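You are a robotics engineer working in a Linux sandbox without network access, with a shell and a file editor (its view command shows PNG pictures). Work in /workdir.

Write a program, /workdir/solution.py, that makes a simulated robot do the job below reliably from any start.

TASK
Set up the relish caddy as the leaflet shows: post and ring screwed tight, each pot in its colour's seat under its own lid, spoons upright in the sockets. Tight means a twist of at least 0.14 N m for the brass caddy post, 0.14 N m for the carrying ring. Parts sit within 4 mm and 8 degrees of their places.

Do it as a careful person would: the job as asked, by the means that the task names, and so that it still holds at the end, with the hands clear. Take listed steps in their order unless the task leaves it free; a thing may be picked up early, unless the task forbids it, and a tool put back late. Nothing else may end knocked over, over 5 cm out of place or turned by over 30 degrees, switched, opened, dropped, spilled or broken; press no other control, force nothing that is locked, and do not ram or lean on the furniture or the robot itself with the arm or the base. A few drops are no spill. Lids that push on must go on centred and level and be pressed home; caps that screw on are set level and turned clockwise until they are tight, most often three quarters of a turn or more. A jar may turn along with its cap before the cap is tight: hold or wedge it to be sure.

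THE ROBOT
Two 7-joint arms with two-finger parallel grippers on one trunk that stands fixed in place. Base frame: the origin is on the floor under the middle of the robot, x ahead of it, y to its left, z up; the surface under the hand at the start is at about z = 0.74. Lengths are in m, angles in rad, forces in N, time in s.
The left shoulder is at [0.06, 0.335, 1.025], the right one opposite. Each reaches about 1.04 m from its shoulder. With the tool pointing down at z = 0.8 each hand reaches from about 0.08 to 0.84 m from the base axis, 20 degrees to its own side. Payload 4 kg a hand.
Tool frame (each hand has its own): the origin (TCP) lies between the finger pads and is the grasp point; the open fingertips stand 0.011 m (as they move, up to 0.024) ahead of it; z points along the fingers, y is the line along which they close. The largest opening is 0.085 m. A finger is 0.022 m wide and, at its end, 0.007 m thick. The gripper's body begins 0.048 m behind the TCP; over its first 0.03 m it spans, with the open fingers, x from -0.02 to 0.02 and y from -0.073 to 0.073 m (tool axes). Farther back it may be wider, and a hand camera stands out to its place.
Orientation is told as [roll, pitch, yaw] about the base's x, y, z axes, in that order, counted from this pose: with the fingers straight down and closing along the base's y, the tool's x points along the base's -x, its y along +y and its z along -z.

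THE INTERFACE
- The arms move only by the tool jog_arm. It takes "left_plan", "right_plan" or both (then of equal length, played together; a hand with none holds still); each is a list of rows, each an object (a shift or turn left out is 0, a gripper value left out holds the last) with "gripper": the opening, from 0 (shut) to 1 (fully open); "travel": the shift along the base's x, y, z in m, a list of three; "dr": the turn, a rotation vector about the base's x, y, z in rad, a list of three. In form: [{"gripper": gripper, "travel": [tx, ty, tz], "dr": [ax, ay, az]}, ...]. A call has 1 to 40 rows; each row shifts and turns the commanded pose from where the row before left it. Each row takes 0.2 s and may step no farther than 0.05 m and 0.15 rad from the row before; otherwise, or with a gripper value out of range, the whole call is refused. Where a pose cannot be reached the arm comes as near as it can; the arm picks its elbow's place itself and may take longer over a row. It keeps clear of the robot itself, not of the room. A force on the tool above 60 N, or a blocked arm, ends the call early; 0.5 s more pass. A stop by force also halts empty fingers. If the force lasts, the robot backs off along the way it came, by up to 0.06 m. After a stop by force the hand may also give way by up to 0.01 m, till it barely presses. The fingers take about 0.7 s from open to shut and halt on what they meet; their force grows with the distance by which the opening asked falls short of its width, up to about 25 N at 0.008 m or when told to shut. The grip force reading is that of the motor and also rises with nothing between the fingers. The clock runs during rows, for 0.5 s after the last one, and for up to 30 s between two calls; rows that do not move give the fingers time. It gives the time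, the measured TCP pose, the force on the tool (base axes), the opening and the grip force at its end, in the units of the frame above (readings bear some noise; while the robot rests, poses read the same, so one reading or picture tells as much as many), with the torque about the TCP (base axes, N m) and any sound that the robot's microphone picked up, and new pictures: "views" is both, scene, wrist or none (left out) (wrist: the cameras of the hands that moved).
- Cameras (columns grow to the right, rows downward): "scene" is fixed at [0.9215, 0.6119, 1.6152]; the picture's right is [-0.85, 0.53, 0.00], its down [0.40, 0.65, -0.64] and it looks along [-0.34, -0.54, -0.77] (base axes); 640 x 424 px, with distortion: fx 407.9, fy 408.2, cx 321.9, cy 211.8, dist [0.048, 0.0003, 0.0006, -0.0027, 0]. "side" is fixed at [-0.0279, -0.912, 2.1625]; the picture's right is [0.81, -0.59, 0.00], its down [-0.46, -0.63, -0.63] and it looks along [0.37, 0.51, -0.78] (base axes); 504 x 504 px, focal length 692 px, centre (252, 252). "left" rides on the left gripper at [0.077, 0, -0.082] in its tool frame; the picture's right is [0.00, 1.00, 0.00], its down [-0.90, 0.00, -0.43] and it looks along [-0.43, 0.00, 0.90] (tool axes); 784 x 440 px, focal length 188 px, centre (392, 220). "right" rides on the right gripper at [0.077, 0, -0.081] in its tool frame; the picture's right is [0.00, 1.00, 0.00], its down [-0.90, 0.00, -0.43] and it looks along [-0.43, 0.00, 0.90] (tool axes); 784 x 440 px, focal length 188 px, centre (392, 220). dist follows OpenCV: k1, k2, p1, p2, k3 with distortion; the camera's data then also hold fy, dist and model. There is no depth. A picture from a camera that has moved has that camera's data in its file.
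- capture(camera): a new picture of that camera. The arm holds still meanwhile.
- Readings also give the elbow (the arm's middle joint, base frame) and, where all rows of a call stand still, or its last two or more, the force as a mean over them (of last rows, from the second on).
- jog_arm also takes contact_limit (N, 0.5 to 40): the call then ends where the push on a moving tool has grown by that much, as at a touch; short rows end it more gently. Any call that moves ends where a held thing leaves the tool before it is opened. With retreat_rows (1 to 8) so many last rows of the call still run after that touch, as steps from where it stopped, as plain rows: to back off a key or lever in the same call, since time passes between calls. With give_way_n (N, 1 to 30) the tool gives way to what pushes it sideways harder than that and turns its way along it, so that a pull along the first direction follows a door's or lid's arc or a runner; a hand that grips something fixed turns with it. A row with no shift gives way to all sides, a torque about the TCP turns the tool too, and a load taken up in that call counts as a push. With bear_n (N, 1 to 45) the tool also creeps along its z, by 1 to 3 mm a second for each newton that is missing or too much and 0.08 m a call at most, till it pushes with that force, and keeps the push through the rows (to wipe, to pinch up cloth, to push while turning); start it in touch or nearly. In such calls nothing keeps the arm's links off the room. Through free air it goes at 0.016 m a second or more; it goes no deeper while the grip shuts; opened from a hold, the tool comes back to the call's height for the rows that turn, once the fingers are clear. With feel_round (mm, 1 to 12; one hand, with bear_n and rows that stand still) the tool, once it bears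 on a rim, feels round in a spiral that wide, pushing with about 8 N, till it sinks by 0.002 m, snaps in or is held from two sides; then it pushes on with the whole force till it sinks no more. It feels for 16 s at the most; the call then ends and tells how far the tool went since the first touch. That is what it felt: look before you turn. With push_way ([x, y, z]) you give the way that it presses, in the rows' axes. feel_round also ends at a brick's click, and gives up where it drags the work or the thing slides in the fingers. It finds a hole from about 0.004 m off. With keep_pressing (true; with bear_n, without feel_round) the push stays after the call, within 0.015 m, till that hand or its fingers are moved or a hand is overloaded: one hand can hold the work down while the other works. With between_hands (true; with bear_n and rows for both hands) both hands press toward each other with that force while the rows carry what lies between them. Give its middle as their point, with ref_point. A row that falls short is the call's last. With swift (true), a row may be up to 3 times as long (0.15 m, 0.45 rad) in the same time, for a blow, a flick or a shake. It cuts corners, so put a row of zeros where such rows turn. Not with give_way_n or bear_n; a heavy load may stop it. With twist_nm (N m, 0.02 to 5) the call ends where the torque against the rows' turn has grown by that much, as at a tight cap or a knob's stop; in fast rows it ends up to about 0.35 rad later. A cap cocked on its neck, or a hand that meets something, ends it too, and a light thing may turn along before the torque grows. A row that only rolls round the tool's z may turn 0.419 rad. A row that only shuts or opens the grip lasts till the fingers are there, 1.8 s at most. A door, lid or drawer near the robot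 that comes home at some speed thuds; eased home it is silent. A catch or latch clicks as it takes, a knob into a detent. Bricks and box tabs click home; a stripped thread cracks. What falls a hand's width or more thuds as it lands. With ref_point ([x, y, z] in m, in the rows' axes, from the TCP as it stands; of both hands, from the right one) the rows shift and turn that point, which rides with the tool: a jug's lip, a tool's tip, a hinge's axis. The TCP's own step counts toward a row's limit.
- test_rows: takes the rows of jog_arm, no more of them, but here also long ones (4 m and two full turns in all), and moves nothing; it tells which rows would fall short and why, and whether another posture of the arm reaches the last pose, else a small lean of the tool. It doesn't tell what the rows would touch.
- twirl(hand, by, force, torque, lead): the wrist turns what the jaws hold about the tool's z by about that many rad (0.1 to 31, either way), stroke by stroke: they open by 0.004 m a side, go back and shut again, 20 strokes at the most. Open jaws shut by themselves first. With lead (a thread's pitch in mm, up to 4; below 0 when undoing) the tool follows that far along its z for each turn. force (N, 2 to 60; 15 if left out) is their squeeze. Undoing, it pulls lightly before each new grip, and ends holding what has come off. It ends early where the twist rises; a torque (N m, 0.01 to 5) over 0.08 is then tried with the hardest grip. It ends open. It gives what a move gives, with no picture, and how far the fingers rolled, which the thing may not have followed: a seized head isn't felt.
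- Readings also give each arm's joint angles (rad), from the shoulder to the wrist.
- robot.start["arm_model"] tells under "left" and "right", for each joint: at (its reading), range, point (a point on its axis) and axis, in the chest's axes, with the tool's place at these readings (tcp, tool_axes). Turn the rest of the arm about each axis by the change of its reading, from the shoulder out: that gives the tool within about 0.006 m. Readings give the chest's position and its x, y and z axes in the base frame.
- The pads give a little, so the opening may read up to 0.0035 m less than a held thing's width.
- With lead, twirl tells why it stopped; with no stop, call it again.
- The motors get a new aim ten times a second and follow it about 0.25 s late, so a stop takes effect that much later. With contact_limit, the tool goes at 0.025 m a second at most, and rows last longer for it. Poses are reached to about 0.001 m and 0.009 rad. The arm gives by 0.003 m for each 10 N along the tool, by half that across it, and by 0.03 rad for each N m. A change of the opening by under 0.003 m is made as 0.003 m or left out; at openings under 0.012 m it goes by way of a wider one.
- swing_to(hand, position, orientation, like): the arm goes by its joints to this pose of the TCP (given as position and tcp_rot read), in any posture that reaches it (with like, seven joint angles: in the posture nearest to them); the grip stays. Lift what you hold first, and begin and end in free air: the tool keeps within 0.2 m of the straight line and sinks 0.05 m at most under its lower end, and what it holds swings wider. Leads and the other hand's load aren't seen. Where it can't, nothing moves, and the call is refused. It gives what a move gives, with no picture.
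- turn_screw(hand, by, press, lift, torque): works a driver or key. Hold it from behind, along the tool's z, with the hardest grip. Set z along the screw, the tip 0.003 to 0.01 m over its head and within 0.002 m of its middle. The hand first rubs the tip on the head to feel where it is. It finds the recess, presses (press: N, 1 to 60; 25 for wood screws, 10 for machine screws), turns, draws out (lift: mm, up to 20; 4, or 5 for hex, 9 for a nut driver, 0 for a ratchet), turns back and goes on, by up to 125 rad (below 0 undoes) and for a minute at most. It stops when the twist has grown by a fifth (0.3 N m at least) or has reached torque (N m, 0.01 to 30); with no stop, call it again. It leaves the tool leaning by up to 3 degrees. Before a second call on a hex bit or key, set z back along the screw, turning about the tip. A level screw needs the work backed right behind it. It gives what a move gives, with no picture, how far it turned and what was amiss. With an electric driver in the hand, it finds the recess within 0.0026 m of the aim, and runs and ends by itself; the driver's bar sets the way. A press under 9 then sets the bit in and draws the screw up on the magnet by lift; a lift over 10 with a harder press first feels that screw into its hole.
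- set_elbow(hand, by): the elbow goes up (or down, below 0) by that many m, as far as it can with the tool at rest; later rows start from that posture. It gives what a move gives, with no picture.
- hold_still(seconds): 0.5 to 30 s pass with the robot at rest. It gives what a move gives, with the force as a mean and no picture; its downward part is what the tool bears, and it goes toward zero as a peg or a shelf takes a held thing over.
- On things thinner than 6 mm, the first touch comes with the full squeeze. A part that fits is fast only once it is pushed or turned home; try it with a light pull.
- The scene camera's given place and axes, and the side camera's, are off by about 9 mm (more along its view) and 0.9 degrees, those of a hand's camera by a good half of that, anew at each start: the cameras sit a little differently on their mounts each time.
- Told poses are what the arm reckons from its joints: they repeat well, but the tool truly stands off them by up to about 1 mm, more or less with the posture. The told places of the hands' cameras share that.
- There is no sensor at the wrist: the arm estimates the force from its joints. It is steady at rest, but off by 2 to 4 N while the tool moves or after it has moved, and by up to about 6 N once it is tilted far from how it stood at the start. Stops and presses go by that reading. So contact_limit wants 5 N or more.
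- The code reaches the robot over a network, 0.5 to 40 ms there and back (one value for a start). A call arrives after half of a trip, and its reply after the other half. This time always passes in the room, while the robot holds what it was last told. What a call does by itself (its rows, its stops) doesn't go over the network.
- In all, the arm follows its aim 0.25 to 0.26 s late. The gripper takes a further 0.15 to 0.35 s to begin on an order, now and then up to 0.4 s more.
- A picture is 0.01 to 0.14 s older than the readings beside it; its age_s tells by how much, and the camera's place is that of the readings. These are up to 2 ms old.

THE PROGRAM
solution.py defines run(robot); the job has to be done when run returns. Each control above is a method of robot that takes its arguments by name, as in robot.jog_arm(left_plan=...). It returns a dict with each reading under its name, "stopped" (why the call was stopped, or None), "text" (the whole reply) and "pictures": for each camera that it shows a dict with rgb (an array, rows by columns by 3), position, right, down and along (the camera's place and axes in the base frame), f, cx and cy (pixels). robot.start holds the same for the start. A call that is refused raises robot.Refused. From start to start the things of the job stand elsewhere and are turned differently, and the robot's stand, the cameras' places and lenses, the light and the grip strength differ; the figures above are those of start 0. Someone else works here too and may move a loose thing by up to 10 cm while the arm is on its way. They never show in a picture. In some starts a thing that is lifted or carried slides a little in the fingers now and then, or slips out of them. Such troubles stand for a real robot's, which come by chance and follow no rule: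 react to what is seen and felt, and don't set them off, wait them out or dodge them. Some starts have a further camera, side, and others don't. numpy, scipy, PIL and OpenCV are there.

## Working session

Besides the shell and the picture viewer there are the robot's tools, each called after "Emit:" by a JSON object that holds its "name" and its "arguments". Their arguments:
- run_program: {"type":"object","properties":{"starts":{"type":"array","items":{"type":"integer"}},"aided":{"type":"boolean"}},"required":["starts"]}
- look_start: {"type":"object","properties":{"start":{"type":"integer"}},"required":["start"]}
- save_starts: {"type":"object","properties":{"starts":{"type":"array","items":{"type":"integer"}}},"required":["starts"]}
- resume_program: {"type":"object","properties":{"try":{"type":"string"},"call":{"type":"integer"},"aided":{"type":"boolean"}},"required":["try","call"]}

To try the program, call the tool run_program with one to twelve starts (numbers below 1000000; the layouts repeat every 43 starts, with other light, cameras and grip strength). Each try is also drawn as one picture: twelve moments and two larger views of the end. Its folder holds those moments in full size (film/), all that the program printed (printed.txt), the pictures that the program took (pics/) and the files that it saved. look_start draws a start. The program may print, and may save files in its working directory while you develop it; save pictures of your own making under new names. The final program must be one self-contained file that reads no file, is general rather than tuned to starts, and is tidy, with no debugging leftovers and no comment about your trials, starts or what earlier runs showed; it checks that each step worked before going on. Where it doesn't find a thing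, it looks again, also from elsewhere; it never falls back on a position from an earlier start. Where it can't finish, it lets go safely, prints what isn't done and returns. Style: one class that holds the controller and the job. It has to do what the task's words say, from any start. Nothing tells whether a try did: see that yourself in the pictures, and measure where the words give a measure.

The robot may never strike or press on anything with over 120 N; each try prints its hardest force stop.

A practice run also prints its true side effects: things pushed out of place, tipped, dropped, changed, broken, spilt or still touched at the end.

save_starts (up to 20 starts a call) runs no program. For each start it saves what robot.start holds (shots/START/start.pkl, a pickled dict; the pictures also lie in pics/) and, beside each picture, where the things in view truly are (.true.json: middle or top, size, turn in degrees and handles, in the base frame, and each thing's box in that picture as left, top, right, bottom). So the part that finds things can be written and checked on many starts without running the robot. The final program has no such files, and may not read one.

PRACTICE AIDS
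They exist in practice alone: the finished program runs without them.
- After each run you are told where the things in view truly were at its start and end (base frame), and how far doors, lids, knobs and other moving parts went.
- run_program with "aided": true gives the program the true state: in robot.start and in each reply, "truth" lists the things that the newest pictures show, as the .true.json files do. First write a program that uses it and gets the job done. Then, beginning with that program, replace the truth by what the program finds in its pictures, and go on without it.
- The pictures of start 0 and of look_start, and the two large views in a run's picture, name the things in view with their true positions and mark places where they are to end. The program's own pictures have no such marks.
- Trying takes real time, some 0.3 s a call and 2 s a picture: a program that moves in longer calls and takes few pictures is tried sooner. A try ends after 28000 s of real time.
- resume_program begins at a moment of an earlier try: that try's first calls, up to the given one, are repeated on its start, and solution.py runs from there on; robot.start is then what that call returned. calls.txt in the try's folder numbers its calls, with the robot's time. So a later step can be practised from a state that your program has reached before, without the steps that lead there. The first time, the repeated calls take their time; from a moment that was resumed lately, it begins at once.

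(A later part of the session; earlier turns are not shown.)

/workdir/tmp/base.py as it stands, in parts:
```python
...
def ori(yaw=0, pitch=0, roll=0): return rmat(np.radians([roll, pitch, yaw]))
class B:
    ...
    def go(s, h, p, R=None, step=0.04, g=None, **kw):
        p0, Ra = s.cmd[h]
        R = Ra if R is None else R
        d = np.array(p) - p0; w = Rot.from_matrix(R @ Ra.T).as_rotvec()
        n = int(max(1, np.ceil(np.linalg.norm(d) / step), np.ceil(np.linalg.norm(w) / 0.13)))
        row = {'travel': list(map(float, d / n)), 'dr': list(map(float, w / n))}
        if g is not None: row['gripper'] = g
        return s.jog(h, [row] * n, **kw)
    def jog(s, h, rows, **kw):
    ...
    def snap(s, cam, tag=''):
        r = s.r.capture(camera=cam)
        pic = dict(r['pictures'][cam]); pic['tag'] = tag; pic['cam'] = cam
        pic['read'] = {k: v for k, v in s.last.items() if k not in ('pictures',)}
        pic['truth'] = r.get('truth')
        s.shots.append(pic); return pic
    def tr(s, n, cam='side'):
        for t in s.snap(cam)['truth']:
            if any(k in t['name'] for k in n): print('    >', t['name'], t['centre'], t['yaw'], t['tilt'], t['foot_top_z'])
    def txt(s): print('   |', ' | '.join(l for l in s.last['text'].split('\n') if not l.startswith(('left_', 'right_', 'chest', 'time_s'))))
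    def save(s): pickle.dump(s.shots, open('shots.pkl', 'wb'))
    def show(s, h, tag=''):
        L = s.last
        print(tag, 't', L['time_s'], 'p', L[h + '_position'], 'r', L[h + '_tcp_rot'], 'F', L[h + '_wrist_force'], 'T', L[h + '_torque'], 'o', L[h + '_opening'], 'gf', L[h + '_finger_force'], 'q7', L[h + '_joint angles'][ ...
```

Emit:
{"name": "resume_program", "arguments": {"try": "008_start0", "call": 134, "aided": true}}

```text
start 0: the program ran to its end; ended at 288 s after 50 calls; force stops 0; side effects: cd handle is still touched; picture: runs/009_start0/film.png
truly, at the start (base frame, m): caddy foot middle [0.654, 0.047, 0.773], turned -12.0 degrees; caddy turntable middle [0.671, 0.398, 0.761], turned -55.0 degrees; red relish pot middle [0.68, -0.298, 0.771], turned -90.0 degrees; red pot lid middle [0.59, -0.222, 0.759], turned -90.0 degrees; green relish pot middle [0.68, -0.146, 0.771], turned -90.0 degrees; green pot lid middle [0.59, -0.374, 0.759], turned -90.0 degrees; yellow relish pot middle [0.68, -0.374, 0.771], turned -90.0 degrees; yellow pot lid middle [0.59, -0.146, 0.759], turned -90.0 degrees; blue relish pot middle [0.68, -0.222, 0.771], turned -90.0 degrees; blue pot lid middle [0.59, -0.298, 0.759], turned -90.0 degrees; relish spoon middle [0.762, -0.17, 0.793], turned -90.0 degrees; relish spoon middle [0.762, -0.23, 0.793], turned -90.0 degrees; relish spoon middle [0.762, -0.29, 0.793], turned -90.0 degrees; relish spoon middle [0.762, -0.35, 0.793], turned -90.0 degrees; brass caddy post middle [0.745, 0.247, 0.791], turned -90.0 degrees; carrying ring middle [0.595, 0.248, 0.771], turned -90.0 degrees
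truly, at the end (base frame, m): caddy turntable middle [0.655, 0.047, 0.777], turned -56.0 degrees; red relish pot middle [0.68, -0.298, 0.771], turned -90.0 degrees; red pot lid middle [0.59, -0.222, 0.759], turned -90.0 degrees; green relish pot middle [0.68, -0.146, 0.771], turned -90.0 degrees; green pot lid middle [0.59, -0.374, 0.759], turned -90.0 degrees; yellow relish pot middle [0.68, -0.374, 0.771], turned -90.0 degrees; yellow pot lid middle [0.59, -0.146, 0.759], turned -90.0 degrees; blue relish pot middle [0.68, -0.222, 0.771], turned -90.0 degrees; blue pot lid middle [0.59, -0.298, 0.759], turned -90.0 degrees; relish spoon middle [0.762, -0.17, 0.793], turned -90.0 degrees; relish spoon middle [0.762, -0.23, 0.793], turned -90.0 degrees; relish spoon middle [0.762, -0.29, 0.793], turned -90.0 degrees; relish spoon middle [0.762, -0.35, 0.793], turned -90.0 degrees; brass caddy post middle [0.654, 0.047, 0.843], turned -175.0 degrees; carrying ring middle [0.654, 0.047, 0.91], turned -90.0 degrees; leaflet middle [0.925, 0.035, 0.873], turned -90.0 degrees
 gf 23.4 q7 -1.785 STOP
    > brass caddy post [0.654, 0.047, 0.843] -176.0 0 [0.796, 0.89]
    > carrying ring [0.654, 0.047, 0.913] 90.0 0 [0.885, 0.94]
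turn t 240.3 p [0.654, 0.0471, 0.933] r [0.0, 0.0, 1.571] F [-1.7, -2.4, 1.1] T [0.16, -0.08, 0.01] o 0.0055 gf 23.4 q7 1.18 
    > caddy turntable [0.655, 0.047, 0.777] -56.0 0 [0.76, 0.795]
    > brass caddy post [0.654, 0.047, 0.843] -176.0 0 [0.796, 0.89]
    > carrying ring [0.654, 0.047, 0.912] -90.0 0 [0.885, 0.94]
   shut t 246.9 p [0.6543, 0.0476, 0.9328] r [0.0, -0.004, -1.569] F [-0.7, -0.5, 1.0] T [-0.2, -0.24, -0.24] o 0.0055 gf 23.4 q7 -1.763 
turn t 250.6 p [0.654, 0.0463, 0.9324] r [-0.003, 0.0, 1.566] F [2.4, -5.7, 2.3] T [0.37, 0.26, -0.07] o 0.0055 gf 24.0 q7 1.216 
    > caddy turntable [0.655, 0.047, 0.777] -56.0 0 [0.76, 0.795]
    > brass caddy post [0.654, 0.047, 0.843] -176.0 0 [0.796, 0.89]
    > carrying ring [0.654, 0.047, 0.912] 90.0 0 [0.884, 0.939]
   shut t 256.8 p [0.6541, 0.0473, 0.932] r [0.002, 0.0, -1.565] F [1.6, -1.6, 1.5] T [0.23, 0.14, -0.05] o 0.0055 gf 23.5 q7 -1.731 
turn t 260.5 p [0.6541, 0.0462, 0.9316] r [0.0, 0.0, 1.573] F [-0.2, -5.0, 0.1] T [0.29, 0.07, -0.16] o 0.0055 gf 23.0 q7 1.253 
    > caddy turntable [0.655, 0.047, 0.777] -56.0 0 [0.76, 0.795]
    > brass caddy post [0.654, 0.047, 0.843] -176.0 0 [0.796, 0.89]
    > carrying ring [0.654, 0.047, 0.911] -90.0 0 [0.884, 0.939]
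   shut t 267.1 p [0.654, 0.0473, 0.9318] r [0.002, -0.003, -1.567] F [0.5, -1.5, 1.2] T [0.05, 0.06, 0.14] o 0.0055 gf 23.6 q7 -1.723 
turn t 270.8 p [0.654, 0.0464, 0.9314] r [-0.002, -0.002, 1.569] F [-0.4, -3.9, 0.4] T [0.13, -0.09, -0.02] o 0.0055 gf 23.4 q7 1.271 
    > caddy turntable [0.655, 0.047, 0.777] -56.0 0 [0.76, 0.795]
    > brass caddy post [0.654, 0.047, 0.843] -175.0 0 [0.796, 0.89]
    > carrying ring [0.654, 0.047, 0.911] 90.0 0 [0.883, 0.938]
   shut t 276.9 p [0.6541, 0.0475, 0.931] r [0.001, 0.003, -1.566] F [-0.1, 0.4, 0.4] T [-0.16, -0.14, -0.21] o 0.0055 gf 23.1 q7 -1.714 
turn t 280.6 p [0.654, 0.0462, 0.9305] r [-0.001, 0.003, 1.564] F [1.2, -4.6, -0.3] T [0.17, -0.32, -0.1] o 0.0055 gf 23.0 q7 1.295 
    > caddy turntable [0.655, 0.047, 0.778] -56.0 0 [0.76, 0.795]
    > brass caddy post [0.654, 0.047, 0.843] -176.0 0 [0.796, 0.89]
    > carrying ring [0.654, 0.047, 0.91] -90.0 0 [0.883, 0.938]
   shut t 287.6 p [0.6539, 0.0475, 0.931] r [0.0, 0.002, -1.567] F [-1.3, -2.0, 1.6] T [0.19, -0.05, -0.26] o 0.0055 gf 23.3 q7 -1.712 
140.72701501846313
```

```bash
cd /workdir; cat $(ls -d runs/* | tail -1)/printed.txt | cut -c1-330 | head -34
```

```text
begin t 178.9 p [0.6541, 0.0467, 0.878] r [0.0, -0.003, 2.585] F [-0.7, -2.1, 0.6] T [0.11, -0.2, 0.15] o 0.0257 gf 25.0 q7 0.469 
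twirl t 193.3 p [0.6539, 0.0468, 0.8737] r [0.0, -0.004, 2.569] F [-1.3, -2.4, 2.4] T [0.16, -0.06, -0.18] o 0.0389 gf 0.1 q7 0.482 STOP
   | fingers rolled: 0.0 | strokes: 2 | stopped: the twist at the wrist rose to the torque asked for
    > caddy turntable [0.655, 0.047, 0.777] -56.0 0 [0.76, 0.795]
    > brass caddy post [0.654, 0.047, 0.843] -175.0 0 [0.796, 0.89]
twirl t 206.0 p [0.6538, 0.0469, 0.8736] r [0.0, -0.005, 2.487] F [-0.1, -2.2, 0.6] T [0.09, 0.14, -0.04] o 0.0389 gf 0.1 q7 0.553 STOP
   | fingers rolled: 0.017 | strokes: 2 | stopped: the twist at the wrist rose to the torque asked for
    > caddy turntable [0.655, 0.047, 0.777] -56.0 0 [0.76, 0.795]
    > brass caddy post [0.654, 0.047, 0.843] -174.0 0 [0.796, 0.89]
twirl t 214.5 p [0.6538, 0.0463, 0.8735] r [0.004, 0.0, 0.988] F [-0.4, -0.1, 1.8] T [-0.2, -0.03, -0.14] o 0.0389 gf 0.1 q7 1.758 
   | fingers rolled: 1.501 | strokes: 2
    > caddy turntable [0.655, 0.047, 0.777] -56.0 0 [0.76, 0.795]
    > brass caddy post [0.654, 0.047, 0.843] -176.0 0 [0.796, 0.89]
at ring t 223.5 p [0.5953, 0.2489, 0.7926] r [0.005, 0.0, 1.571] F [-1.5, -0.7, 0.5] T [-0.03, -0.14, -0.06] o 0.0389 gf 0.1 q7 1.55 
shut t 224.8 p [0.5952, 0.2486, 0.7925] r [-0.002, 0.003, 1.571] F [-1.0, -2.5, 1.0] T [0.31, -0.21, 0.13] o 0.0055 gf 23.1 q7 1.553 
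lift t 226.7 p [0.5952, 0.248, 0.8599] r [0.005, 0.0, 1.571] F [-1.0, -1.2, 0.1] T [0.09, -0.2, -0.23] o 0.0055 gf 23.5 q7 1.541 
    > carrying ring [0.595, 0.248, 0.839] -90.0 1 [0.812, 0.867]
over t 234.4 p [0.6541, 0.0473, 0.9426] r [0.0, 0.0, -1.573] F [-0.6, -1.9, 1.0] T [0.17, -0.09, -0.13] o 0.0055 gf 23.2 q7 -1.791 
    > brass caddy post [0.654, 0.047, 0.843] -176.0 0 [0.796, 0.89]
    > carrying ring [0.654, 0.047, 0.922] 90.0 0 [0.894, 0.949]
down t 236.6 p [0.654, 0.0466, 0.9334] r [0.002, 0.0, -1.573] F [0.0, -1.9, 1.9] T [0.27, 0.05, -0.3] o 0.0055 gf 23.4 q7 -1.785 STOP
    > brass caddy post [0.654, 0.047, 0.843] -176.0 0 [0.796, 0.89]
    > carrying ring [0.654, 0.047, 0.913] 90.0 0 [0.885, 0.94]
turn t 240.3 p [0.654, 0.0471, 0.933] r [0.0, 0.0, 1.571] F [-1.7, -2.4, 1.1] T [0.16, -0.08, 0.01] o 0.0055 gf 23.4 q7 1.18 
    > caddy turntable [0.655, 0.047, 0.777] -56.0 0 [0.76, 0.795]
    > brass caddy post [0.654, 0.047, 0.843] -176.0 0 [0.796, 0.89]
    > carrying ring [0.654, 0.047, 0.912] -90.0 0 [0.885, 0.94]
   shut t 246.9 p [0.6543, 0.0476, 0.9328] r [0.0, -0.004, -1.569] F [-0.7, -0.5, 1.0] T [-0.2, -0.24, -0.24] o 0.0055 gf 23.4 q7 -1.763 
turn t 250.6 p [0.654, 0.0463, 0.9324] r [-0.003, 0.0, 1.566] F [2.4, -5.7, 2.3] T [0.37, 0.26, -0.07] o 0.0055 gf 24.0 q7 1.216 
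    > caddy turntable [0.655, 0.047, 0.777] -56.0 0 [0.76, 0.795]
    > brass caddy post [0.654, 0.047, 0.843] -176.0 0 [0.796, 0.89]
    > carrying ring [0.654, 0.047, 0.912] 90.0 0 [0.884, 0.939]
   shut t 256.8 p [0.6541, 0.0473, 0.932] r [0.002, 0.0, -1.565] F [1.6, -1.6, 1.5] T [0.23, 0.14, -0.05] o 0.0055 gf 23.5 q7 -1.731 
turn t 260.5 p [0.6541, 0.0462, 0.9316] r [0.0, 0.0, 1.573] F [-0.2, -5.0, 0.1] T [0.29, 0.07, -0.16] o 0.0055 gf 23.0 q7 1.253 
```

```bash
cd /workdir; tail -1 runs/009_start0/calls.txt
cat tmp/base.py > solution.py; cat >> solution.py <<'E'
def run(robot):
    b = B(robot); L='left'; t0=time.time()
    for k in range(2):
        b.jog(L,[{'dr':[0,0,-0.1963]}]*16,twist_nm=0.4); b.show(L,'turn')
        b.jog(L,[{'gripper':0.65,'travel':[0,0,-0.0005]}]); b.jog(L,[{'dr':[0,0,0.3927]}]*8); b.jog(L,[{'gripper':0}])
    b.jog(L,[{'dr':[0,0,-0.1963]}]*14,twist_nm=0.4); b.show(L,'turn'); b.tr(['ring','post','turnt'],L)
    for k in range(24):
        b.jog(L,[{'dr':[0,0,-0.06]}]); b.show(L,'step')
        if 'sound' in b.last['text']: b.txt()
        if k%4==3: b.tr(['ring','post','turnt'],L)
    b.save()
E
```

```text
184 287.6 s jog_arm
```

Emit:
{"name": "resume_program", "arguments": {"try": "009_start0", "call": 184, "aided": true}}

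```text
start 0: the program ran to its end; ended at 335 s after 40 calls; force stops 0; side effects: cd handle is still touched; picture: runs/010_start0/film.png
truly, at the start (base frame, m): caddy foot middle [0.654, 0.047, 0.773], turned -12.0 degrees; caddy turntable middle [0.671, 0.398, 0.761], turned -55.0 degrees; red relish pot middle [0.68, -0.298, 0.771], turned -90.0 degrees; red pot lid middle [0.59, -0.222, 0.759], turned -90.0 degrees; green relish pot middle [0.68, -0.146, 0.771], turned -90.0 degrees; green pot lid middle [0.59, -0.374, 0.759], turned -90.0 degrees; yellow relish pot middle [0.68, -0.374, 0.771], turned -90.0 degrees; yellow pot lid middle [0.59, -0.146, 0.759], turned -90.0 degrees; blue relish pot middle [0.68, -0.222, 0.771], turned -90.0 degrees; blue pot lid middle [0.59, -0.298, 0.759], turned -90.0 degrees; relish spoon middle [0.762, -0.17, 0.793], turned -90.0 degrees; relish spoon middle [0.762, -0.23, 0.793], turned -90.0 degrees; relish spoon middle [0.762, -0.29, 0.793], turned -90.0 degrees; relish spoon middle [0.762, -0.35, 0.793], turned -90.0 degrees; brass caddy post middle [0.745, 0.247, 0.791], turned -90.0 degrees; carrying ring middle [0.595, 0.248, 0.771], turned -90.0 degrees
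truly, at the end (base frame, m): caddy turntable middle [0.654, 0.047, 0.777], turned -93.0 degrees; red relish pot middle [0.68, -0.298, 0.771], turned -90.0 degrees; red pot lid middle [0.59, -0.222, 0.759], turned -90.0 degrees; green relish pot middle [0.68, -0.146, 0.771], turned -90.0 degrees; green pot lid middle [0.59, -0.374, 0.759], turned -90.0 degrees; yellow relish pot middle [0.68, -0.374, 0.771], turned -90.0 degrees; yellow pot lid middle [0.59, -0.146, 0.759], turned -90.0 degrees; blue relish pot middle [0.68, -0.222, 0.771], turned -90.0 degrees; blue pot lid middle [0.59, -0.298, 0.759], turned -90.0 degrees; relish spoon middle [0.762, -0.17, 0.793], turned -90.0 degrees; relish spoon middle [0.762, -0.23, 0.793], turned -90.0 degrees; relish spoon middle [0.762, -0.29, 0.793], turned -90.0 degrees; relish spoon middle [0.762, -0.35, 0.793], turned -90.0 degrees; brass caddy post middle [0.654, 0.048, 0.843], turned 129.0 degrees; carrying ring middle [0.654, 0.048, 0.909], turned 35.0 degrees; leaflet middle [0.925, 0.035, 0.873], turned -90.0 degrees
gf 23.6 q7 1.555 
step t 323.5 p [0.654, 0.0469, 0.9295] r [0.0, -0.002, 1.258] F [0.0, -0.5, 1.8] T [-0.03, 0.0, 0.29] o 0.0067 gf 24.5 q7 1.623 
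    > caddy turntable [0.654, 0.047, 0.777] -66.0 0 [0.76, 0.795]
    > brass caddy post [0.654, 0.047, 0.843] 170.0 0 [0.796, 0.89]
    > carrying ring [0.654, 0.047, 0.909] 76.0 0 [0.881, 0.936]
step t 325.0 p [0.6538, 0.0469, 0.9296] r [0.0, -0.002, 1.197] F [-1.7, -2.7, 1.2] T [0.04, 0.01, 0.24] o 0.0067 gf 24.0 q7 1.681 
step t 326.4 p [0.6542, 0.0482, 0.9296] r [0.0, -0.003, 1.138] F [0.1, 0.2, 0.5] T [-0.17, -0.25, 0.09] o 0.0067 gf 24.3 q7 1.738 
step t 327.1 p [0.6539, 0.0472, 0.9299] r [0.0, 0.003, 1.082] F [1.3, -1.2, 0.7] T [0.12, -0.11, 0.35] o 0.0072 gf 24.7 q7 1.791 
step t 327.8 p [0.6538, 0.0472, 0.9299] r [0.0, 0.001, 1.023] F [-0.6, -3.2, 1.1] T [0.45, 0.0, 0.29] o 0.0077 gf 24.9 q7 1.845 
    > caddy turntable [0.654, 0.047, 0.777] -73.0 0 [0.76, 0.795]
    > brass caddy post [0.654, 0.047, 0.843] 159.0 0 [0.796, 0.89]
    > carrying ring [0.654, 0.047, 0.909] 64.0 0 [0.881, 0.936]
step t 328.5 p [0.6538, 0.0472, 0.93] r [0.0, 0.002, 0.958] F [0.1, -2.2, 1.1] T [0.27, 0.06, 0.3] o 0.0077 gf 24.9 q7 1.904 
step t 329.2 p [0.6539, 0.0473, 0.93] r [0.0, 0.002, 0.901] F [-0.3, -1.6, 0.5] T [-0.09, -0.02, 0.27] o 0.0077 gf 24.3 q7 1.958 
step t 329.9 p [0.6541, 0.0475, 0.93] r [-0.002, 0.002, 0.838] F [0.0, -0.8, 1.3] T [-0.15, 0.08, 0.46] o 0.0077 gf 24.9 q7 2.018 
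step t 331.4 p [0.6538, 0.0467, 0.9301] r [-0.002, 0.004, 0.778] F [0.4, -4.2, 0.6] T [0.1, 0.22, 0.41] o 0.0077 gf 24.7 q7 2.072 
    > caddy turntable [0.655, 0.047, 0.777] -84.0 0 [0.76, 0.795]
    > brass caddy post [0.654, 0.047, 0.843] 144.0 0 [0.796, 0.89]
    > carrying ring [0.654, 0.047, 0.909] 50.0 0 [0.881, 0.936]
step t 332.9 p [0.6544, 0.0475, 0.9302] r [-0.002, 0.0, 0.716] F [1.2, -0.8, 0.5] T [0.21, -0.03, 0.13] o 0.0067 gf 24.4 q7 2.131 
step t 333.6 p [0.6531, 0.0451, 0.9299] r [-0.002, -0.002, 0.651] F [2.0, -0.2, 1.0] T [-0.25, 0.06, 0.34] o 0.0065 gf 23.6 q7 2.187 
step t 334.2 p [0.6532, 0.0454, 0.93] r [-0.002, -0.002, 0.6] F [0.3, -3.3, 2.3] T [0.3, 0.11, 0.33] o 0.0072 gf 24.7 q7 2.236 
step t 335.0 p [0.6537, 0.0476, 0.9302] r [0.0, -0.002, 0.539] F [-1.2, -0.1, 0.4] T [-0.06, -0.15, 0.29] o 0.0067 gf 23.8 q7 2.295 
    > caddy turntable [0.654, 0.047, 0.777] -93.0 0 [0.76, 0.795]
    > brass caddy post [0.654, 0.048, 0.843] 129.0 0 [0.796, 0.89]
    > carrying ring [0.654, 0.048, 0.909] 35.0 0 [0.881, 0.936]
```

```bash
cd /workdir; cat $(ls -d runs/* | tail -1)/printed.txt | cut -c1-330 | head -24
```

```text
turn t 292.1 p [0.654, 0.0462, 0.9302] r [0.0, 0.004, 1.569] F [-0.3, -2.2, -0.2] T [0.02, 0.14, 0.05] o 0.0055 gf 23.3 q7 1.306 
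turn t 303.4 p [0.654, 0.046, 0.9295] r [-0.005, 0.002, 1.569] F [2.6, -5.3, 1.3] T [0.31, 0.23, -0.25] o 0.0055 gf 23.5 q7 1.311 
turn t 314.2 p [0.6541, 0.0462, 0.9292] r [-0.002, 0.002, 1.962] F [1.3, -3.3, 0.2] T [0.0, 0.07, -0.1] o 0.0055 gf 23.0 q7 0.955 
    > caddy turntable [0.654, 0.047, 0.777] -56.0 0 [0.76, 0.795]
    > brass caddy post [0.654, 0.047, 0.843] -176.0 0 [0.796, 0.89]
    > carrying ring [0.654, 0.047, 0.909] 113.0 0 [0.881, 0.936]
step t 314.9 p [0.6541, 0.0461, 0.9292] r [-0.002, 0.002, 1.899] F [1.6, -4.0, 0.6] T [0.16, 0.21, 0.0] o 0.0055 gf 23.7 q7 1.014 
step t 315.6 p [0.654, 0.0461, 0.9292] r [-0.002, 0.002, 1.845] F [1.2, -2.5, 0.0] T [-0.04, -0.14, -0.11] o 0.0055 gf 23.4 q7 1.065 
step t 316.3 p [0.654, 0.0461, 0.9292] r [-0.002, 0.002, 1.785] F [1.7, -3.8, 0.5] T [0.08, -0.02, 0.04] o 0.0055 gf 23.2 q7 1.122 
step t 317.0 p [0.654, 0.0461, 0.9292] r [-0.004, 0.002, 1.726] F [3.5, -2.8, 1.1] T [0.01, 0.03, 0.15] o 0.0055 gf 23.1 q7 1.176 
    > caddy turntable [0.654, 0.047, 0.777] -56.0 0 [0.76, 0.795]
    > brass caddy post [0.654, 0.047, 0.843] -176.0 0 [0.796, 0.89]
    > carrying ring [0.654, 0.047, 0.909] 99.0 0 [0.881, 0.936]
step t 317.7 p [0.6539, 0.0461, 0.9292] r [-0.003, 0.002, 1.667] F [2.2, -4.4, 1.5] T [0.14, -0.02, 0.11] o 0.0055 gf 23.9 q7 1.232 
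step t 318.4 p [0.6539, 0.0461, 0.9292] r [-0.003, 0.002, 1.606] F [2.3, -5.0, 1.9] T [0.1, 0.09, 0.03] o 0.0055 gf 23.6 q7 1.29 
step t 319.1 p [0.6537, 0.0461, 0.9292] r [-0.004, 0.002, 1.548] F [1.5, -3.1, 0.4] T [0.06, -0.03, 0.23] o 0.006 gf 22.8 q7 1.342 
step t 319.9 p [0.6537, 0.0463, 0.9292] r [0.0, 0.0, 1.498] F [-1.2, -1.6, 0.5] T [-0.18, 0.15, 0.41] o 0.0067 gf 24.1 q7 1.391 
    > caddy turntable [0.654, 0.047, 0.777] -56.0 0 [0.76, 0.795]
    > brass caddy post [0.654, 0.047, 0.843] -176.0 0 [0.796, 0.89]
    > carrying ring [0.654, 0.047, 0.909] 89.0 0 [0.881, 0.936]
step t 321.4 p [0.6544, 0.0467, 0.9293] r [0.0, -0.002, 1.433] F [2.2, 0.4, 0.2] T [0.24, 0.26, 0.19] o 0.006 gf 23.1 q7 1.449 
step t 322.1 p [0.6534, 0.0448, 0.9293] r [0.0, -0.002, 1.374] F [0.5, -2.8, -1.8] T [0.01, -0.15, 0.21] o 0.006 gf 23.7 q7 1.503 
step t 322.8 p [0.6538, 0.0465, 0.9295] r [0.0, -0.002, 1.319] F [-1.4, -2.9, 0.8] T [0.36, -0.07, 0.33] o 0.006 gf 23.6 q7 1.555 
step t 323.5 p [0.654, 0.0469, 0.9295] r [0.0, -0.002, 1.258] F [0.0, -0.5, 1.8] T [-0.03, 0.0, 0.29] o 0.0067 gf 24.5 q7 1.623 
```

```bash
cd /workdir; tail -1 runs/010_start0/calls.txt
cat tmp/base.py > solution.py; cat >> solution.py <<'E'
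def ext(o): return 0.024-0.0572*(1-np.cos(np.arcsin((o/2-.005)/.0572)))
def dirv(a): return np.array([np.cos(np.radians(a)),np.sin(np.radians(a)),0])
UP=np.array([0,0,1.])
def run(robot):
    b = B(robot); L='left'; H='right'; t0=time.time()
    b.jog(L,[{'gripper':0.65}]); b.go(L,[0.654,0.047,1.0],None); b.go(L,[0.35,0.5,1.05],ori(30))
    def T(name,tag=''):
        return [t for t in b.snap(H,tag)['truth'] if name in t['name']]
    def pr(ts): 
        for t in ts: print('    >',t['name'],t['centre'],t['yaw'],t['tilt'],t['foot_top_z'])
    def q(): print('      q',b.last['right_joint angles'])
    C=np.array([0.654,0.047,0]); phi=33; mid=phi-15
    def tool(pt,yaw,tilt,width,depth):
        R=ori(yaw,-tilt); return np.array(pt)-R[:,2]*(ext(width)-depth),R
    def index(a0,a1):
        def at(a,z): return tool(C-0.084*dirv(a)+UP*z,mid+(a-mid)*0.5,30,0.018,0.004)
        b.go(H,*at(a0,0.87),g=0.22); b.snap(H,'idx'); b.go(H,*at(a0,0.783),step=0.015); b.show(H,'cage'); q(); b.snap(H,'cage')
        rows=[]; p,R=b.cmd[H]
        for a in np.linspace(a0,a1,int(abs(a1-a0)/6)+2)[1:]:
            p1,R1=at(a,0.783); rows.append({'travel':list(map(float,p1-p)),'dr':list(map(float,Rot.from_matrix(R1@R.T).as_rotvec()))}); p,R=p1,R1
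        b.jog(H,rows); b.show(H,'indexed'); q(); b.go(H,*at(a1,0.87),step=0.02); pr(T('turntable'))
    b.go(H,*tool(C-0.06*dirv(mid)+UP*0.9,mid,30,0.05,0.02)); q()
    yaw=T('turntable')[0]['yaw']
    a0=(yaw-(mid-45)+45)%90+mid-90
    print('yaw',yaw,a0)
    index(a0 if a0>mid-50 else a0+90,mid+45)
    names=['yellow','blue','red','green']
    def front():
        yaw=T('turntable')[0]['yaw']; k=min(range(4),key=lambda k:abs((yaw+45+90*k-(mid+180)+180)%360-180)); return names[k],yaw+45+90*k-180
    def carry(src,yaw0,dst,yaw1,tilt,width,depth,gap,name):
        g=(width+gap)/0.085
        b.go(H,*tool(np.r_[src[:2],0.9],yaw0,tilt,width,depth),g=g); b.go(H,*tool(src+UP*0.04,yaw0,tilt,width,depth)); b.snap(H,name+' hover')
        b.go(H,*tool(src,yaw0,tilt,width,depth),step=0.01); b.show(H,'at '+name); q(); b.snap(H,name+' open')
        b.jog(H,[{'gripper':0}]); b.show(H,'shut')
        b.go(H,*tool(np.r_[src[:2],0.9],yaw0,tilt,width,depth),step=0.015); b.show(H,'lift'); pr(T(name,name+' held'))
        b.go(H,*tool(np.r_[dst[:2],0.9],yaw1,tilt,width,depth),step=0.03); b.go(H,*tool(dst+UP*0.03,yaw1,tilt,width,depth),step=0.015); b.show(H,'over'); q(); pr(T(name,name+' over')); print('   want',dst)
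        b.go(H,*tool(dst-UP*0.005,yaw1,tilt,width,depth),step=0.004,contact_limit=6); b.show(H,'down'); pr(T(name,name+' down'))
        b.jog(H,[{'gripper':g}]); p,R=b.cmd[H]; b.go(H,p-R[:,2]*0.05,step=0.015); pr(T(name,name+' left')); p,R=b.cmd[H]; b.go(H,p+UP*0.06)
    POT={'yellow':-0.374,'red':-0.298,'blue':-0.222,'green':-0.146}; LID={'green':-0.374,'blue':-0.298,'red':-0.222,'yellow':-0.146}
    for k in range(2):
        n,a=front(); S=C-0.06*dirv(a)
        carry(np.array([0.68,POT[n],0.744+0.037]),0,S+UP*(0.768+0.037),mid,30,0.05,0.017,0.016,n+' relish pot')
        carry(np.array([0.59,LID[n],0.744+0.025]),0,S+UP*(0.817+0.025),mid,30,0.017,0.005,0.02,n+' pot lid')
        n,a=front(); index(a-45,mid+45)
    n,a=front()
    carry(np.array([0.762,-0.17,0.744+0.046]),0,C-0.084*dirv(a+45)+UP*(0.768+0.046),mid+20,40,0.005,0.008,0.025,'spoon')
    print(time.time()-t0)
    b.save()
E
```

```text
224 335.0 s capture
```

Emit:
{"name": "resume_program", "arguments": {"try": "010_start0", "call": 224, "aided": true}}

```text
start 0: the program ran to its end; ended at 467 s after 116 calls; force stops 0; side effects: none; picture: runs/011_start0/film.png
truly, at the start (base frame, m): caddy foot middle [0.654, 0.047, 0.773], turned -12.0 degrees; caddy turntable middle [0.671, 0.398, 0.761], turned -55.0 degrees; red relish pot middle [0.68, -0.298, 0.771], turned -90.0 degrees; red pot lid middle [0.59, -0.222, 0.759], turned -90.0 degrees; green relish pot middle [0.68, -0.146, 0.771], turned -90.0 degrees; green pot lid middle [0.59, -0.374, 0.759], turned -90.0 degrees; yellow relish pot middle [0.68, -0.374, 0.771], turned -90.0 degrees; yellow pot lid middle [0.59, -0.146, 0.759], turned -90.0 degrees; blue relish pot middle [0.68, -0.222, 0.771],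 turned -90.0 degrees; blue pot lid middle [0.59, -0.298, 0.759], turned -90.0 degrees; relish spoon middle [0.762, -0.17, 0.793], turned -90.0 degrees; relish spoon middle [0.762, -0.23, 0.793], turned -90.0 degrees; relish spoon middle [0.762, -0.29, 0.793], turned -90.0 degrees; relish spoon middle [0.762, -0.35, 0.793], turned -90.0 degrees; brass caddy post middle [0.745, 0.247, 0.791], turned -90.0 degrees; carrying ring middle [0.595, 0.248, 0.771], turned -90.0 degrees
truly, at the end (base frame, m): caddy turntable middle [0.654, 0.048, 0.778], turned 152.0 degrees; red relish pot middle [0.712, 0.064, 0.795], turned 108.0 degrees; red pot lid middle [0.713, 0.062, 0.831], turned 107.0 degrees; green relish pot middle [0.68, -0.146, 0.771], turned -90.0 degrees; green pot lid middle [0.59, -0.374, 0.759], turned -90.0 degrees; yellow relish pot middle [0.68, -0.374, 0.771], turned -90.0 degrees; yellow pot lid middle [0.59, -0.146, 0.759], turned -90.0 degrees; blue relish pot middle [0.672, -0.011, 0.795], turned 18.0 degrees; blue pot lid middle [0.672, -0.012, 0.831], turned 17.0 degrees; relish spoon middle [0.617, -0.027, 0.817], turned -52.0 degrees; relish spoon middle [0.762, -0.23, 0.793], turned -90.0 degrees; relish spoon middle [0.762, -0.29, 0.793], turned -90.0 degrees; relish spoon middle [0.762, -0.35, 0.793], turned -90.0 degrees; brass caddy post middle [0.654, 0.048, 0.843], turned 129.0 degrees; carrying ring middle [0.654, 0.048, 0.909], turned 35.0 degrees; relish tray middle [0.665, -0.26, 0.753], turned -90.0 degrees
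01, -0.02] o 0.018 gf 24.5 q7 1.785 
    > blue pot lid [0.597, 0.028, 0.831] -72.0 0 [0.816, 0.846]
    > blue pot lid [0.597, 0.028, 0.831] -72.0 0 [0.816, 0.847]
cage t 443.3 p [0.5696, 0.088, 0.7988] r [0.0, -0.518, -0.094] F [0.4, -1.2, 1.5] T [0.31, -0.02, -0.11] o 0.0187 gf 0.1 q7 1.374 
      q [0.641, 0.965, -0.445, 1.405, 1.161, 0.864, 1.374]
indexed t 447.0 p [0.6079, -0.035, 0.7993] r [0.002, -0.52, 0.7] F [-2.5, -0.6, -0.1] T [0.29, -0.49, -0.1] o 0.0187 gf 0.4 q7 2.283 
      q [0.026, 0.892, -0.644, 1.745, 1.318, 0.318, 2.283]
    > caddy turntable [0.654, 0.047, 0.778] 151.0 0 [0.76, 0.796]
at spoon t 452.7 p [0.7515, -0.17, 0.8015] r [-0.002, -0.7, -0.002] F [-0.7, -1.1, 0.4] T [0.27, -0.12, -0.01] o 0.0295 gf 0.0 q7 1.267 
      q [0.19, 0.909, -0.206, 1.593, 1.724, 0.333, 1.267]
shut t 454.2 p [0.7514, -0.1701, 0.8013] r [-0.002, -0.7, -0.002] F [-0.7, -1.1, 0.7] T [0.25, -0.1, 0.01] o 0.006 gf 23.2 q7 1.267 
lift t 456.4 p [0.7507, -0.1708, 0.9118] r [-0.002, -0.698, -0.002] F [-0.3, -0.6, -0.6] T [0.07, -0.15, -0.08] o 0.006 gf 23.3 q7 1.847 
    > relish spoon [0.762, -0.171, 0.904] -90.0 0 [0.854, 0.953]
    > relish spoon [0.762, -0.23, 0.793] -90.0 0 [0.744, 0.842]
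    > relish spoon [0.762, -0.29, 0.793] -90.0 0 [0.744, 0.842]
    > relish spoon [0.762, -0.35, 0.793] -90.0 0 [0.744, 0.842]
over t 459.9 p [0.6046, -0.0334, 0.8556] r [0.003, -0.696, 0.659] F [-2.0, -1.0, 0.4] T [0.11, -0.3, -0.1] o 0.006 gf 23.2 q7 2.211 
      q [0.508, 0.656, 0.129, 1.922, 1.091, -0.258, 2.211]
    > relish spoon [0.613, -0.027, 0.847] -52.0 0 [0.798, 0.897]
    > relish spoon [0.762, -0.23, 0.793] -90.0 0 [0.744, 0.842]
    > relish spoon [0.762, -0.29, 0.793] -90.0 0 [0.744, 0.842]
    > relish spoon [0.762, -0.35, 0.793] -90.0 0 [0.744, 0.842]
   want [ 0.61327599 -0.02646806  0.814     ]
down t 462.2 p [0.6054, -0.0334, 0.8244] r [0.004, -0.702, 0.66] F [-2.0, -1.2, 5.7] T [-0.03, -0.24, -0.11] o 0.006 gf 24.0 q7 2.325 
    > relish spoon [0.614, -0.027, 0.816] -52.0 0 [0.767, 0.866]
    > relish spoon [0.762, -0.23, 0.793] -90.0 0 [0.744, 0.842]
    > relish spoon [0.762, -0.29, 0.793] -90.0 0 [0.744, 0.842]
    > relish spoon [0.762, -0.35, 0.793] -90.0 0 [0.744, 0.842]
    > relish spoon [0.617, -0.027, 0.817] -52.0 3 [0.768, 0.867]
    > relish spoon [0.762, -0.23, 0.793] -90.0 0 [0.744, 0.842]
    > relish spoon [0.762, -0.29, 0.793] -90.0 0 [0.744, 0.842]
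    > relish spoon [0.762, -0.35, 0.793] -90.0 0 [0.744, 0.842]
152.64187240600586
```

```bash
cd /workdir; cat $(ls -d runs/* | tail -1)/printed.txt | cut -c1-230 | sed 's/ T \[[^]]*\]//; s/ r \[[^]]*\]//' | head -72
```

```text
      q [0.134, 0.873, -0.979, 1.573, 1.337, 0.904, 1.857]
yaw -93.0 -3.0
cage t 348.4 p [0.5595, 0.0495, 0.7999] F [-0.7, 0.7, 1.6] o 0.0187 gf 0.0 q7 1.346 
      q [0.349, 0.986, -0.792, 1.646, 1.543, 0.901, 1.346]
indexed t 351.3 p [0.6077, -0.0347, 0.8005] F [-1.1, 0.8, 0.3] o 0.0187 gf 0.2 q7 2.213 
      q [-0.096, 0.99, -0.876, 1.744, 1.499, 0.49, 2.213]
    > caddy turntable [0.654, 0.047, 0.777] -29.0 0 [0.76, 0.795]
at red relish pot t 357.1 p [0.6778, -0.2978, 0.7838] F [0.6, -1.0, 1.8] o 0.0665 gf 0.0 q7 1.667 
      q [-0.323, 0.906, -0.616, 1.784, 1.646, 0.445, 1.667]
shut t 358.8 p [0.6775, -0.2988, 0.784] F [0.5, -1.7, 0.3] o 0.0499 gf 24.6 q7 1.66 
lift t 360.9 p [0.6777, -0.2986, 0.9031] F [-0.4, 0.1, -1.8] o 0.0499 gf 24.4 q7 2.133 
    > red relish pot [0.68, -0.299, 0.891] -91.0 0 [0.863, 0.918]
over t 365.3 p [0.593, 0.0295, 0.8376] F [-0.2, -0.7, 0.4] o 0.0499 gf 25.2 q7 1.705 
      q [0.229, 0.894, -0.766, 1.644, 1.421, 0.719, 1.705]
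    > red relish pot [0.596, 0.03, 0.825] -72.0 0 [0.798, 0.853]
   want [0.5963243  0.03046176 0.805     ]
down t 368.0 p [0.5937, 0.03, 0.8079] F [-1.2, -1.6, 1.7] o 0.0499 gf 24.6 q7 1.613 STOP
    > red relish pot [0.596, 0.031, 0.795] -72.0 0 [0.768, 0.823]
    > red relish pot [0.596, 0.03, 0.795] -72.0 0 [0.768, 0.823]
at red pot lid t 377.5 p [0.5809, -0.2227, 0.7856] F [-0.4, -0.8, 1.4] o 0.0372 gf 0.1 q7 1.14 
      q [-0.136, 0.808, -0.614, 2.059, 1.901, 0.567, 1.14]
shut t 378.6 p [0.5816, -0.2231, 0.7856] F [-1.1, 0.0, 1.0] o 0.018 gf 24.9 q7 1.143 
lift t 381.1 p [0.5806, -0.223, 0.9176] F [-0.3, -0.2, -0.7] o 0.018 gf 24.2 q7 1.827 
    > red pot lid [0.589, -0.223, 0.891] -90.0 1 [0.876, 0.906]
over t 385.1 p [0.5885, 0.0272, 0.8888] F [-0.8, 0.0, 1.4] o 0.018 gf 24.7 q7 1.859 
      q [0.215, 0.803, -0.799, 1.607, 1.243, 0.773, 1.859]
    > red pot lid [0.597, 0.03, 0.862] -72.0 1 [0.847, 0.877]
   want [0.5963243  0.03046176 0.842     ]
down t 387.7 p [0.5886, 0.0267, 0.8581] F [-1.5, -0.2, 3.1] o 0.018 gf 24.8 q7 1.765 STOP
    > red pot lid [0.597, 0.029, 0.831] -72.0 0 [0.816, 0.847]
    > red pot lid [0.596, 0.029, 0.831] -72.0 1 [0.816, 0.846]
cage t 394.9 p [0.5703, 0.0875, 0.7994] F [-0.8, -0.5, 0.7] o 0.0187 gf 0.1 q7 1.339 
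      q [0.564, 1.002, -0.593, 1.407, 1.278, 0.944, 1.339]
indexed t 398.6 p [0.6088, -0.0342, 0.8001] F [-0.9, -0.8, -0.4] o 0.0187 gf 0.0 q7 2.264 
      q [-0.026, 0.93, -0.74, 1.737, 1.381, 0.386, 2.264]
    > caddy turntable [0.654, 0.047, 0.778] 62.0 0 [0.76, 0.795]
at blue relish pot t 406.0 p [0.6783, -0.2219, 0.7845] F [-0.6, -0.8, 0.6] o 0.0655 gf 0.1 q7 1.609 
      q [-0.047, 0.864, -0.428, 1.742, 1.497, 0.393, 1.609]
shut t 407.8 p [0.6783, -0.2218, 0.7842] F [-0.8, -0.5, 0.5] o 0.0499 gf 24.8 q7 1.604 
lift t 409.9 p [0.6785, -0.222, 0.9029] F [0.0, -0.3, -1.9] o 0.0499 gf 24.8 q7 2.066 
    > blue relish pot [0.68, -0.222, 0.89] -90.0 0 [0.862, 0.918]
over t 413.7 p [0.5946, 0.0295, 0.8378] F [-0.6, -1.4, -0.6] o 0.0499 gf 24.7 q7 1.766 
      q [0.304, 0.845, -0.623, 1.632, 1.297, 0.628, 1.766]
    > blue relish pot [0.596, 0.03, 0.825] -72.0 0 [0.797, 0.853]
   want [0.59662171 0.0294577  0.805     ]
down t 416.3 p [0.5952, 0.0299, 0.8083] F [-0.7, -0.6, 1.3] o 0.0499 gf 24.5 q7 1.66 STOP
    > blue relish pot [0.597, 0.03, 0.796] -72.0 0 [0.768, 0.823]
    > blue relish pot [0.597, 0.03, 0.795] -72.0 0 [0.768, 0.823]
at blue pot lid t 425.5 p [0.5801, -0.2989, 0.7838] F [0.2, -0.5, 2.1] o 0.0372 gf 0.2 q7 1.112 
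      q [-0.312, 0.782, -0.56, 2.114, 2.094, 0.445, 1.112]
shut t 426.6 p [0.5801, -0.2988, 0.7839] F [0.2, -0.1, 2.2] o 0.018 gf 24.3 q7 1.11 
lift t 428.9 p [0.5799, -0.299, 0.9153] F [-0.2, -0.8, -1.0] o 0.018 gf 24.8 q7 2.096 
    > blue pot lid [0.59, -0.299, 0.891] -90.0 0 [0.876, 0.906]
over t 433.3 p [0.5864, 0.0255, 0.8882] F [-1.1, -1.2, 1.0] o 0.018 gf 24.8 q7 1.892 
      q [0.279, 0.749, -0.661, 1.628, 1.157, 0.674, 1.892]
    > blue pot lid [0.596, 0.028, 0.864] -72.0 0 [0.848, 0.879]
   want [0.59662171 0.0294577  0.842     ]
down t 435.6 p [0.5866, 0.0253, 0.8559] F [-0.4, -1.0, 5.8] o 0.018 gf 24.5 q7 1.785 
    > blue pot lid [0.597, 0.028, 0.831] -72.0 0 [0.816, 0.846]
    > blue pot lid [0.597, 0.028, 0.831] -72.0 0 [0.816, 0.847]
cage t 443.3 p [0.5696, 0.088, 0.7988] F [0.4, -1.2, 1.5] o 0.0187 gf 0.1 q7 1.374 
      q [0.641, 0.965, -0.445, 1.405, 1.161, 0.864, 1.374]
indexed t 447.0 p [0.6079, -0.035, 0.7993] F [-2.5, -0.6, -0.1] o 0.0187 gf 0.4 q7 2.283 
      q [0.026, 0.892, -0.644, 1.745, 1.318, 0.318, 2.283]
    > caddy turntable [0.654, 0.047, 0.778] 151.0 0 [0.76, 0.796]
at spoon t 452.7 p [0.7515, -0.17, 0.8015] F [-0.7, -1.1, 0.4] o 0.0295 gf 0.0 q7 1.267 
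      q [0.19, 0.909, -0.206, 1.593, 1.724, 0.333, 1.267]
shut t 454.2 p [0.7514, -0.1701, 0.8013] F [-0.7, -1.1, 0.7] o 0.006 gf 23.2 q7 1.267 
lift t 456.4 p [0.7507, -0.1708, 0.9118] F [-0.3, -0.6, -0.6] o 0.006 gf 23.3 q7 1.847 
    > relish spoon [0.762, -0.171, 0.904] -90.0 0 [0.854, 0.953]
    > relish spoon [0.762, -0.23, 0.793] -90.0 0 [0.744, 0.842]
    > relish spoon [0.762, -0.29, 0.793] -90.0 0 [0.744, 0.842]
```

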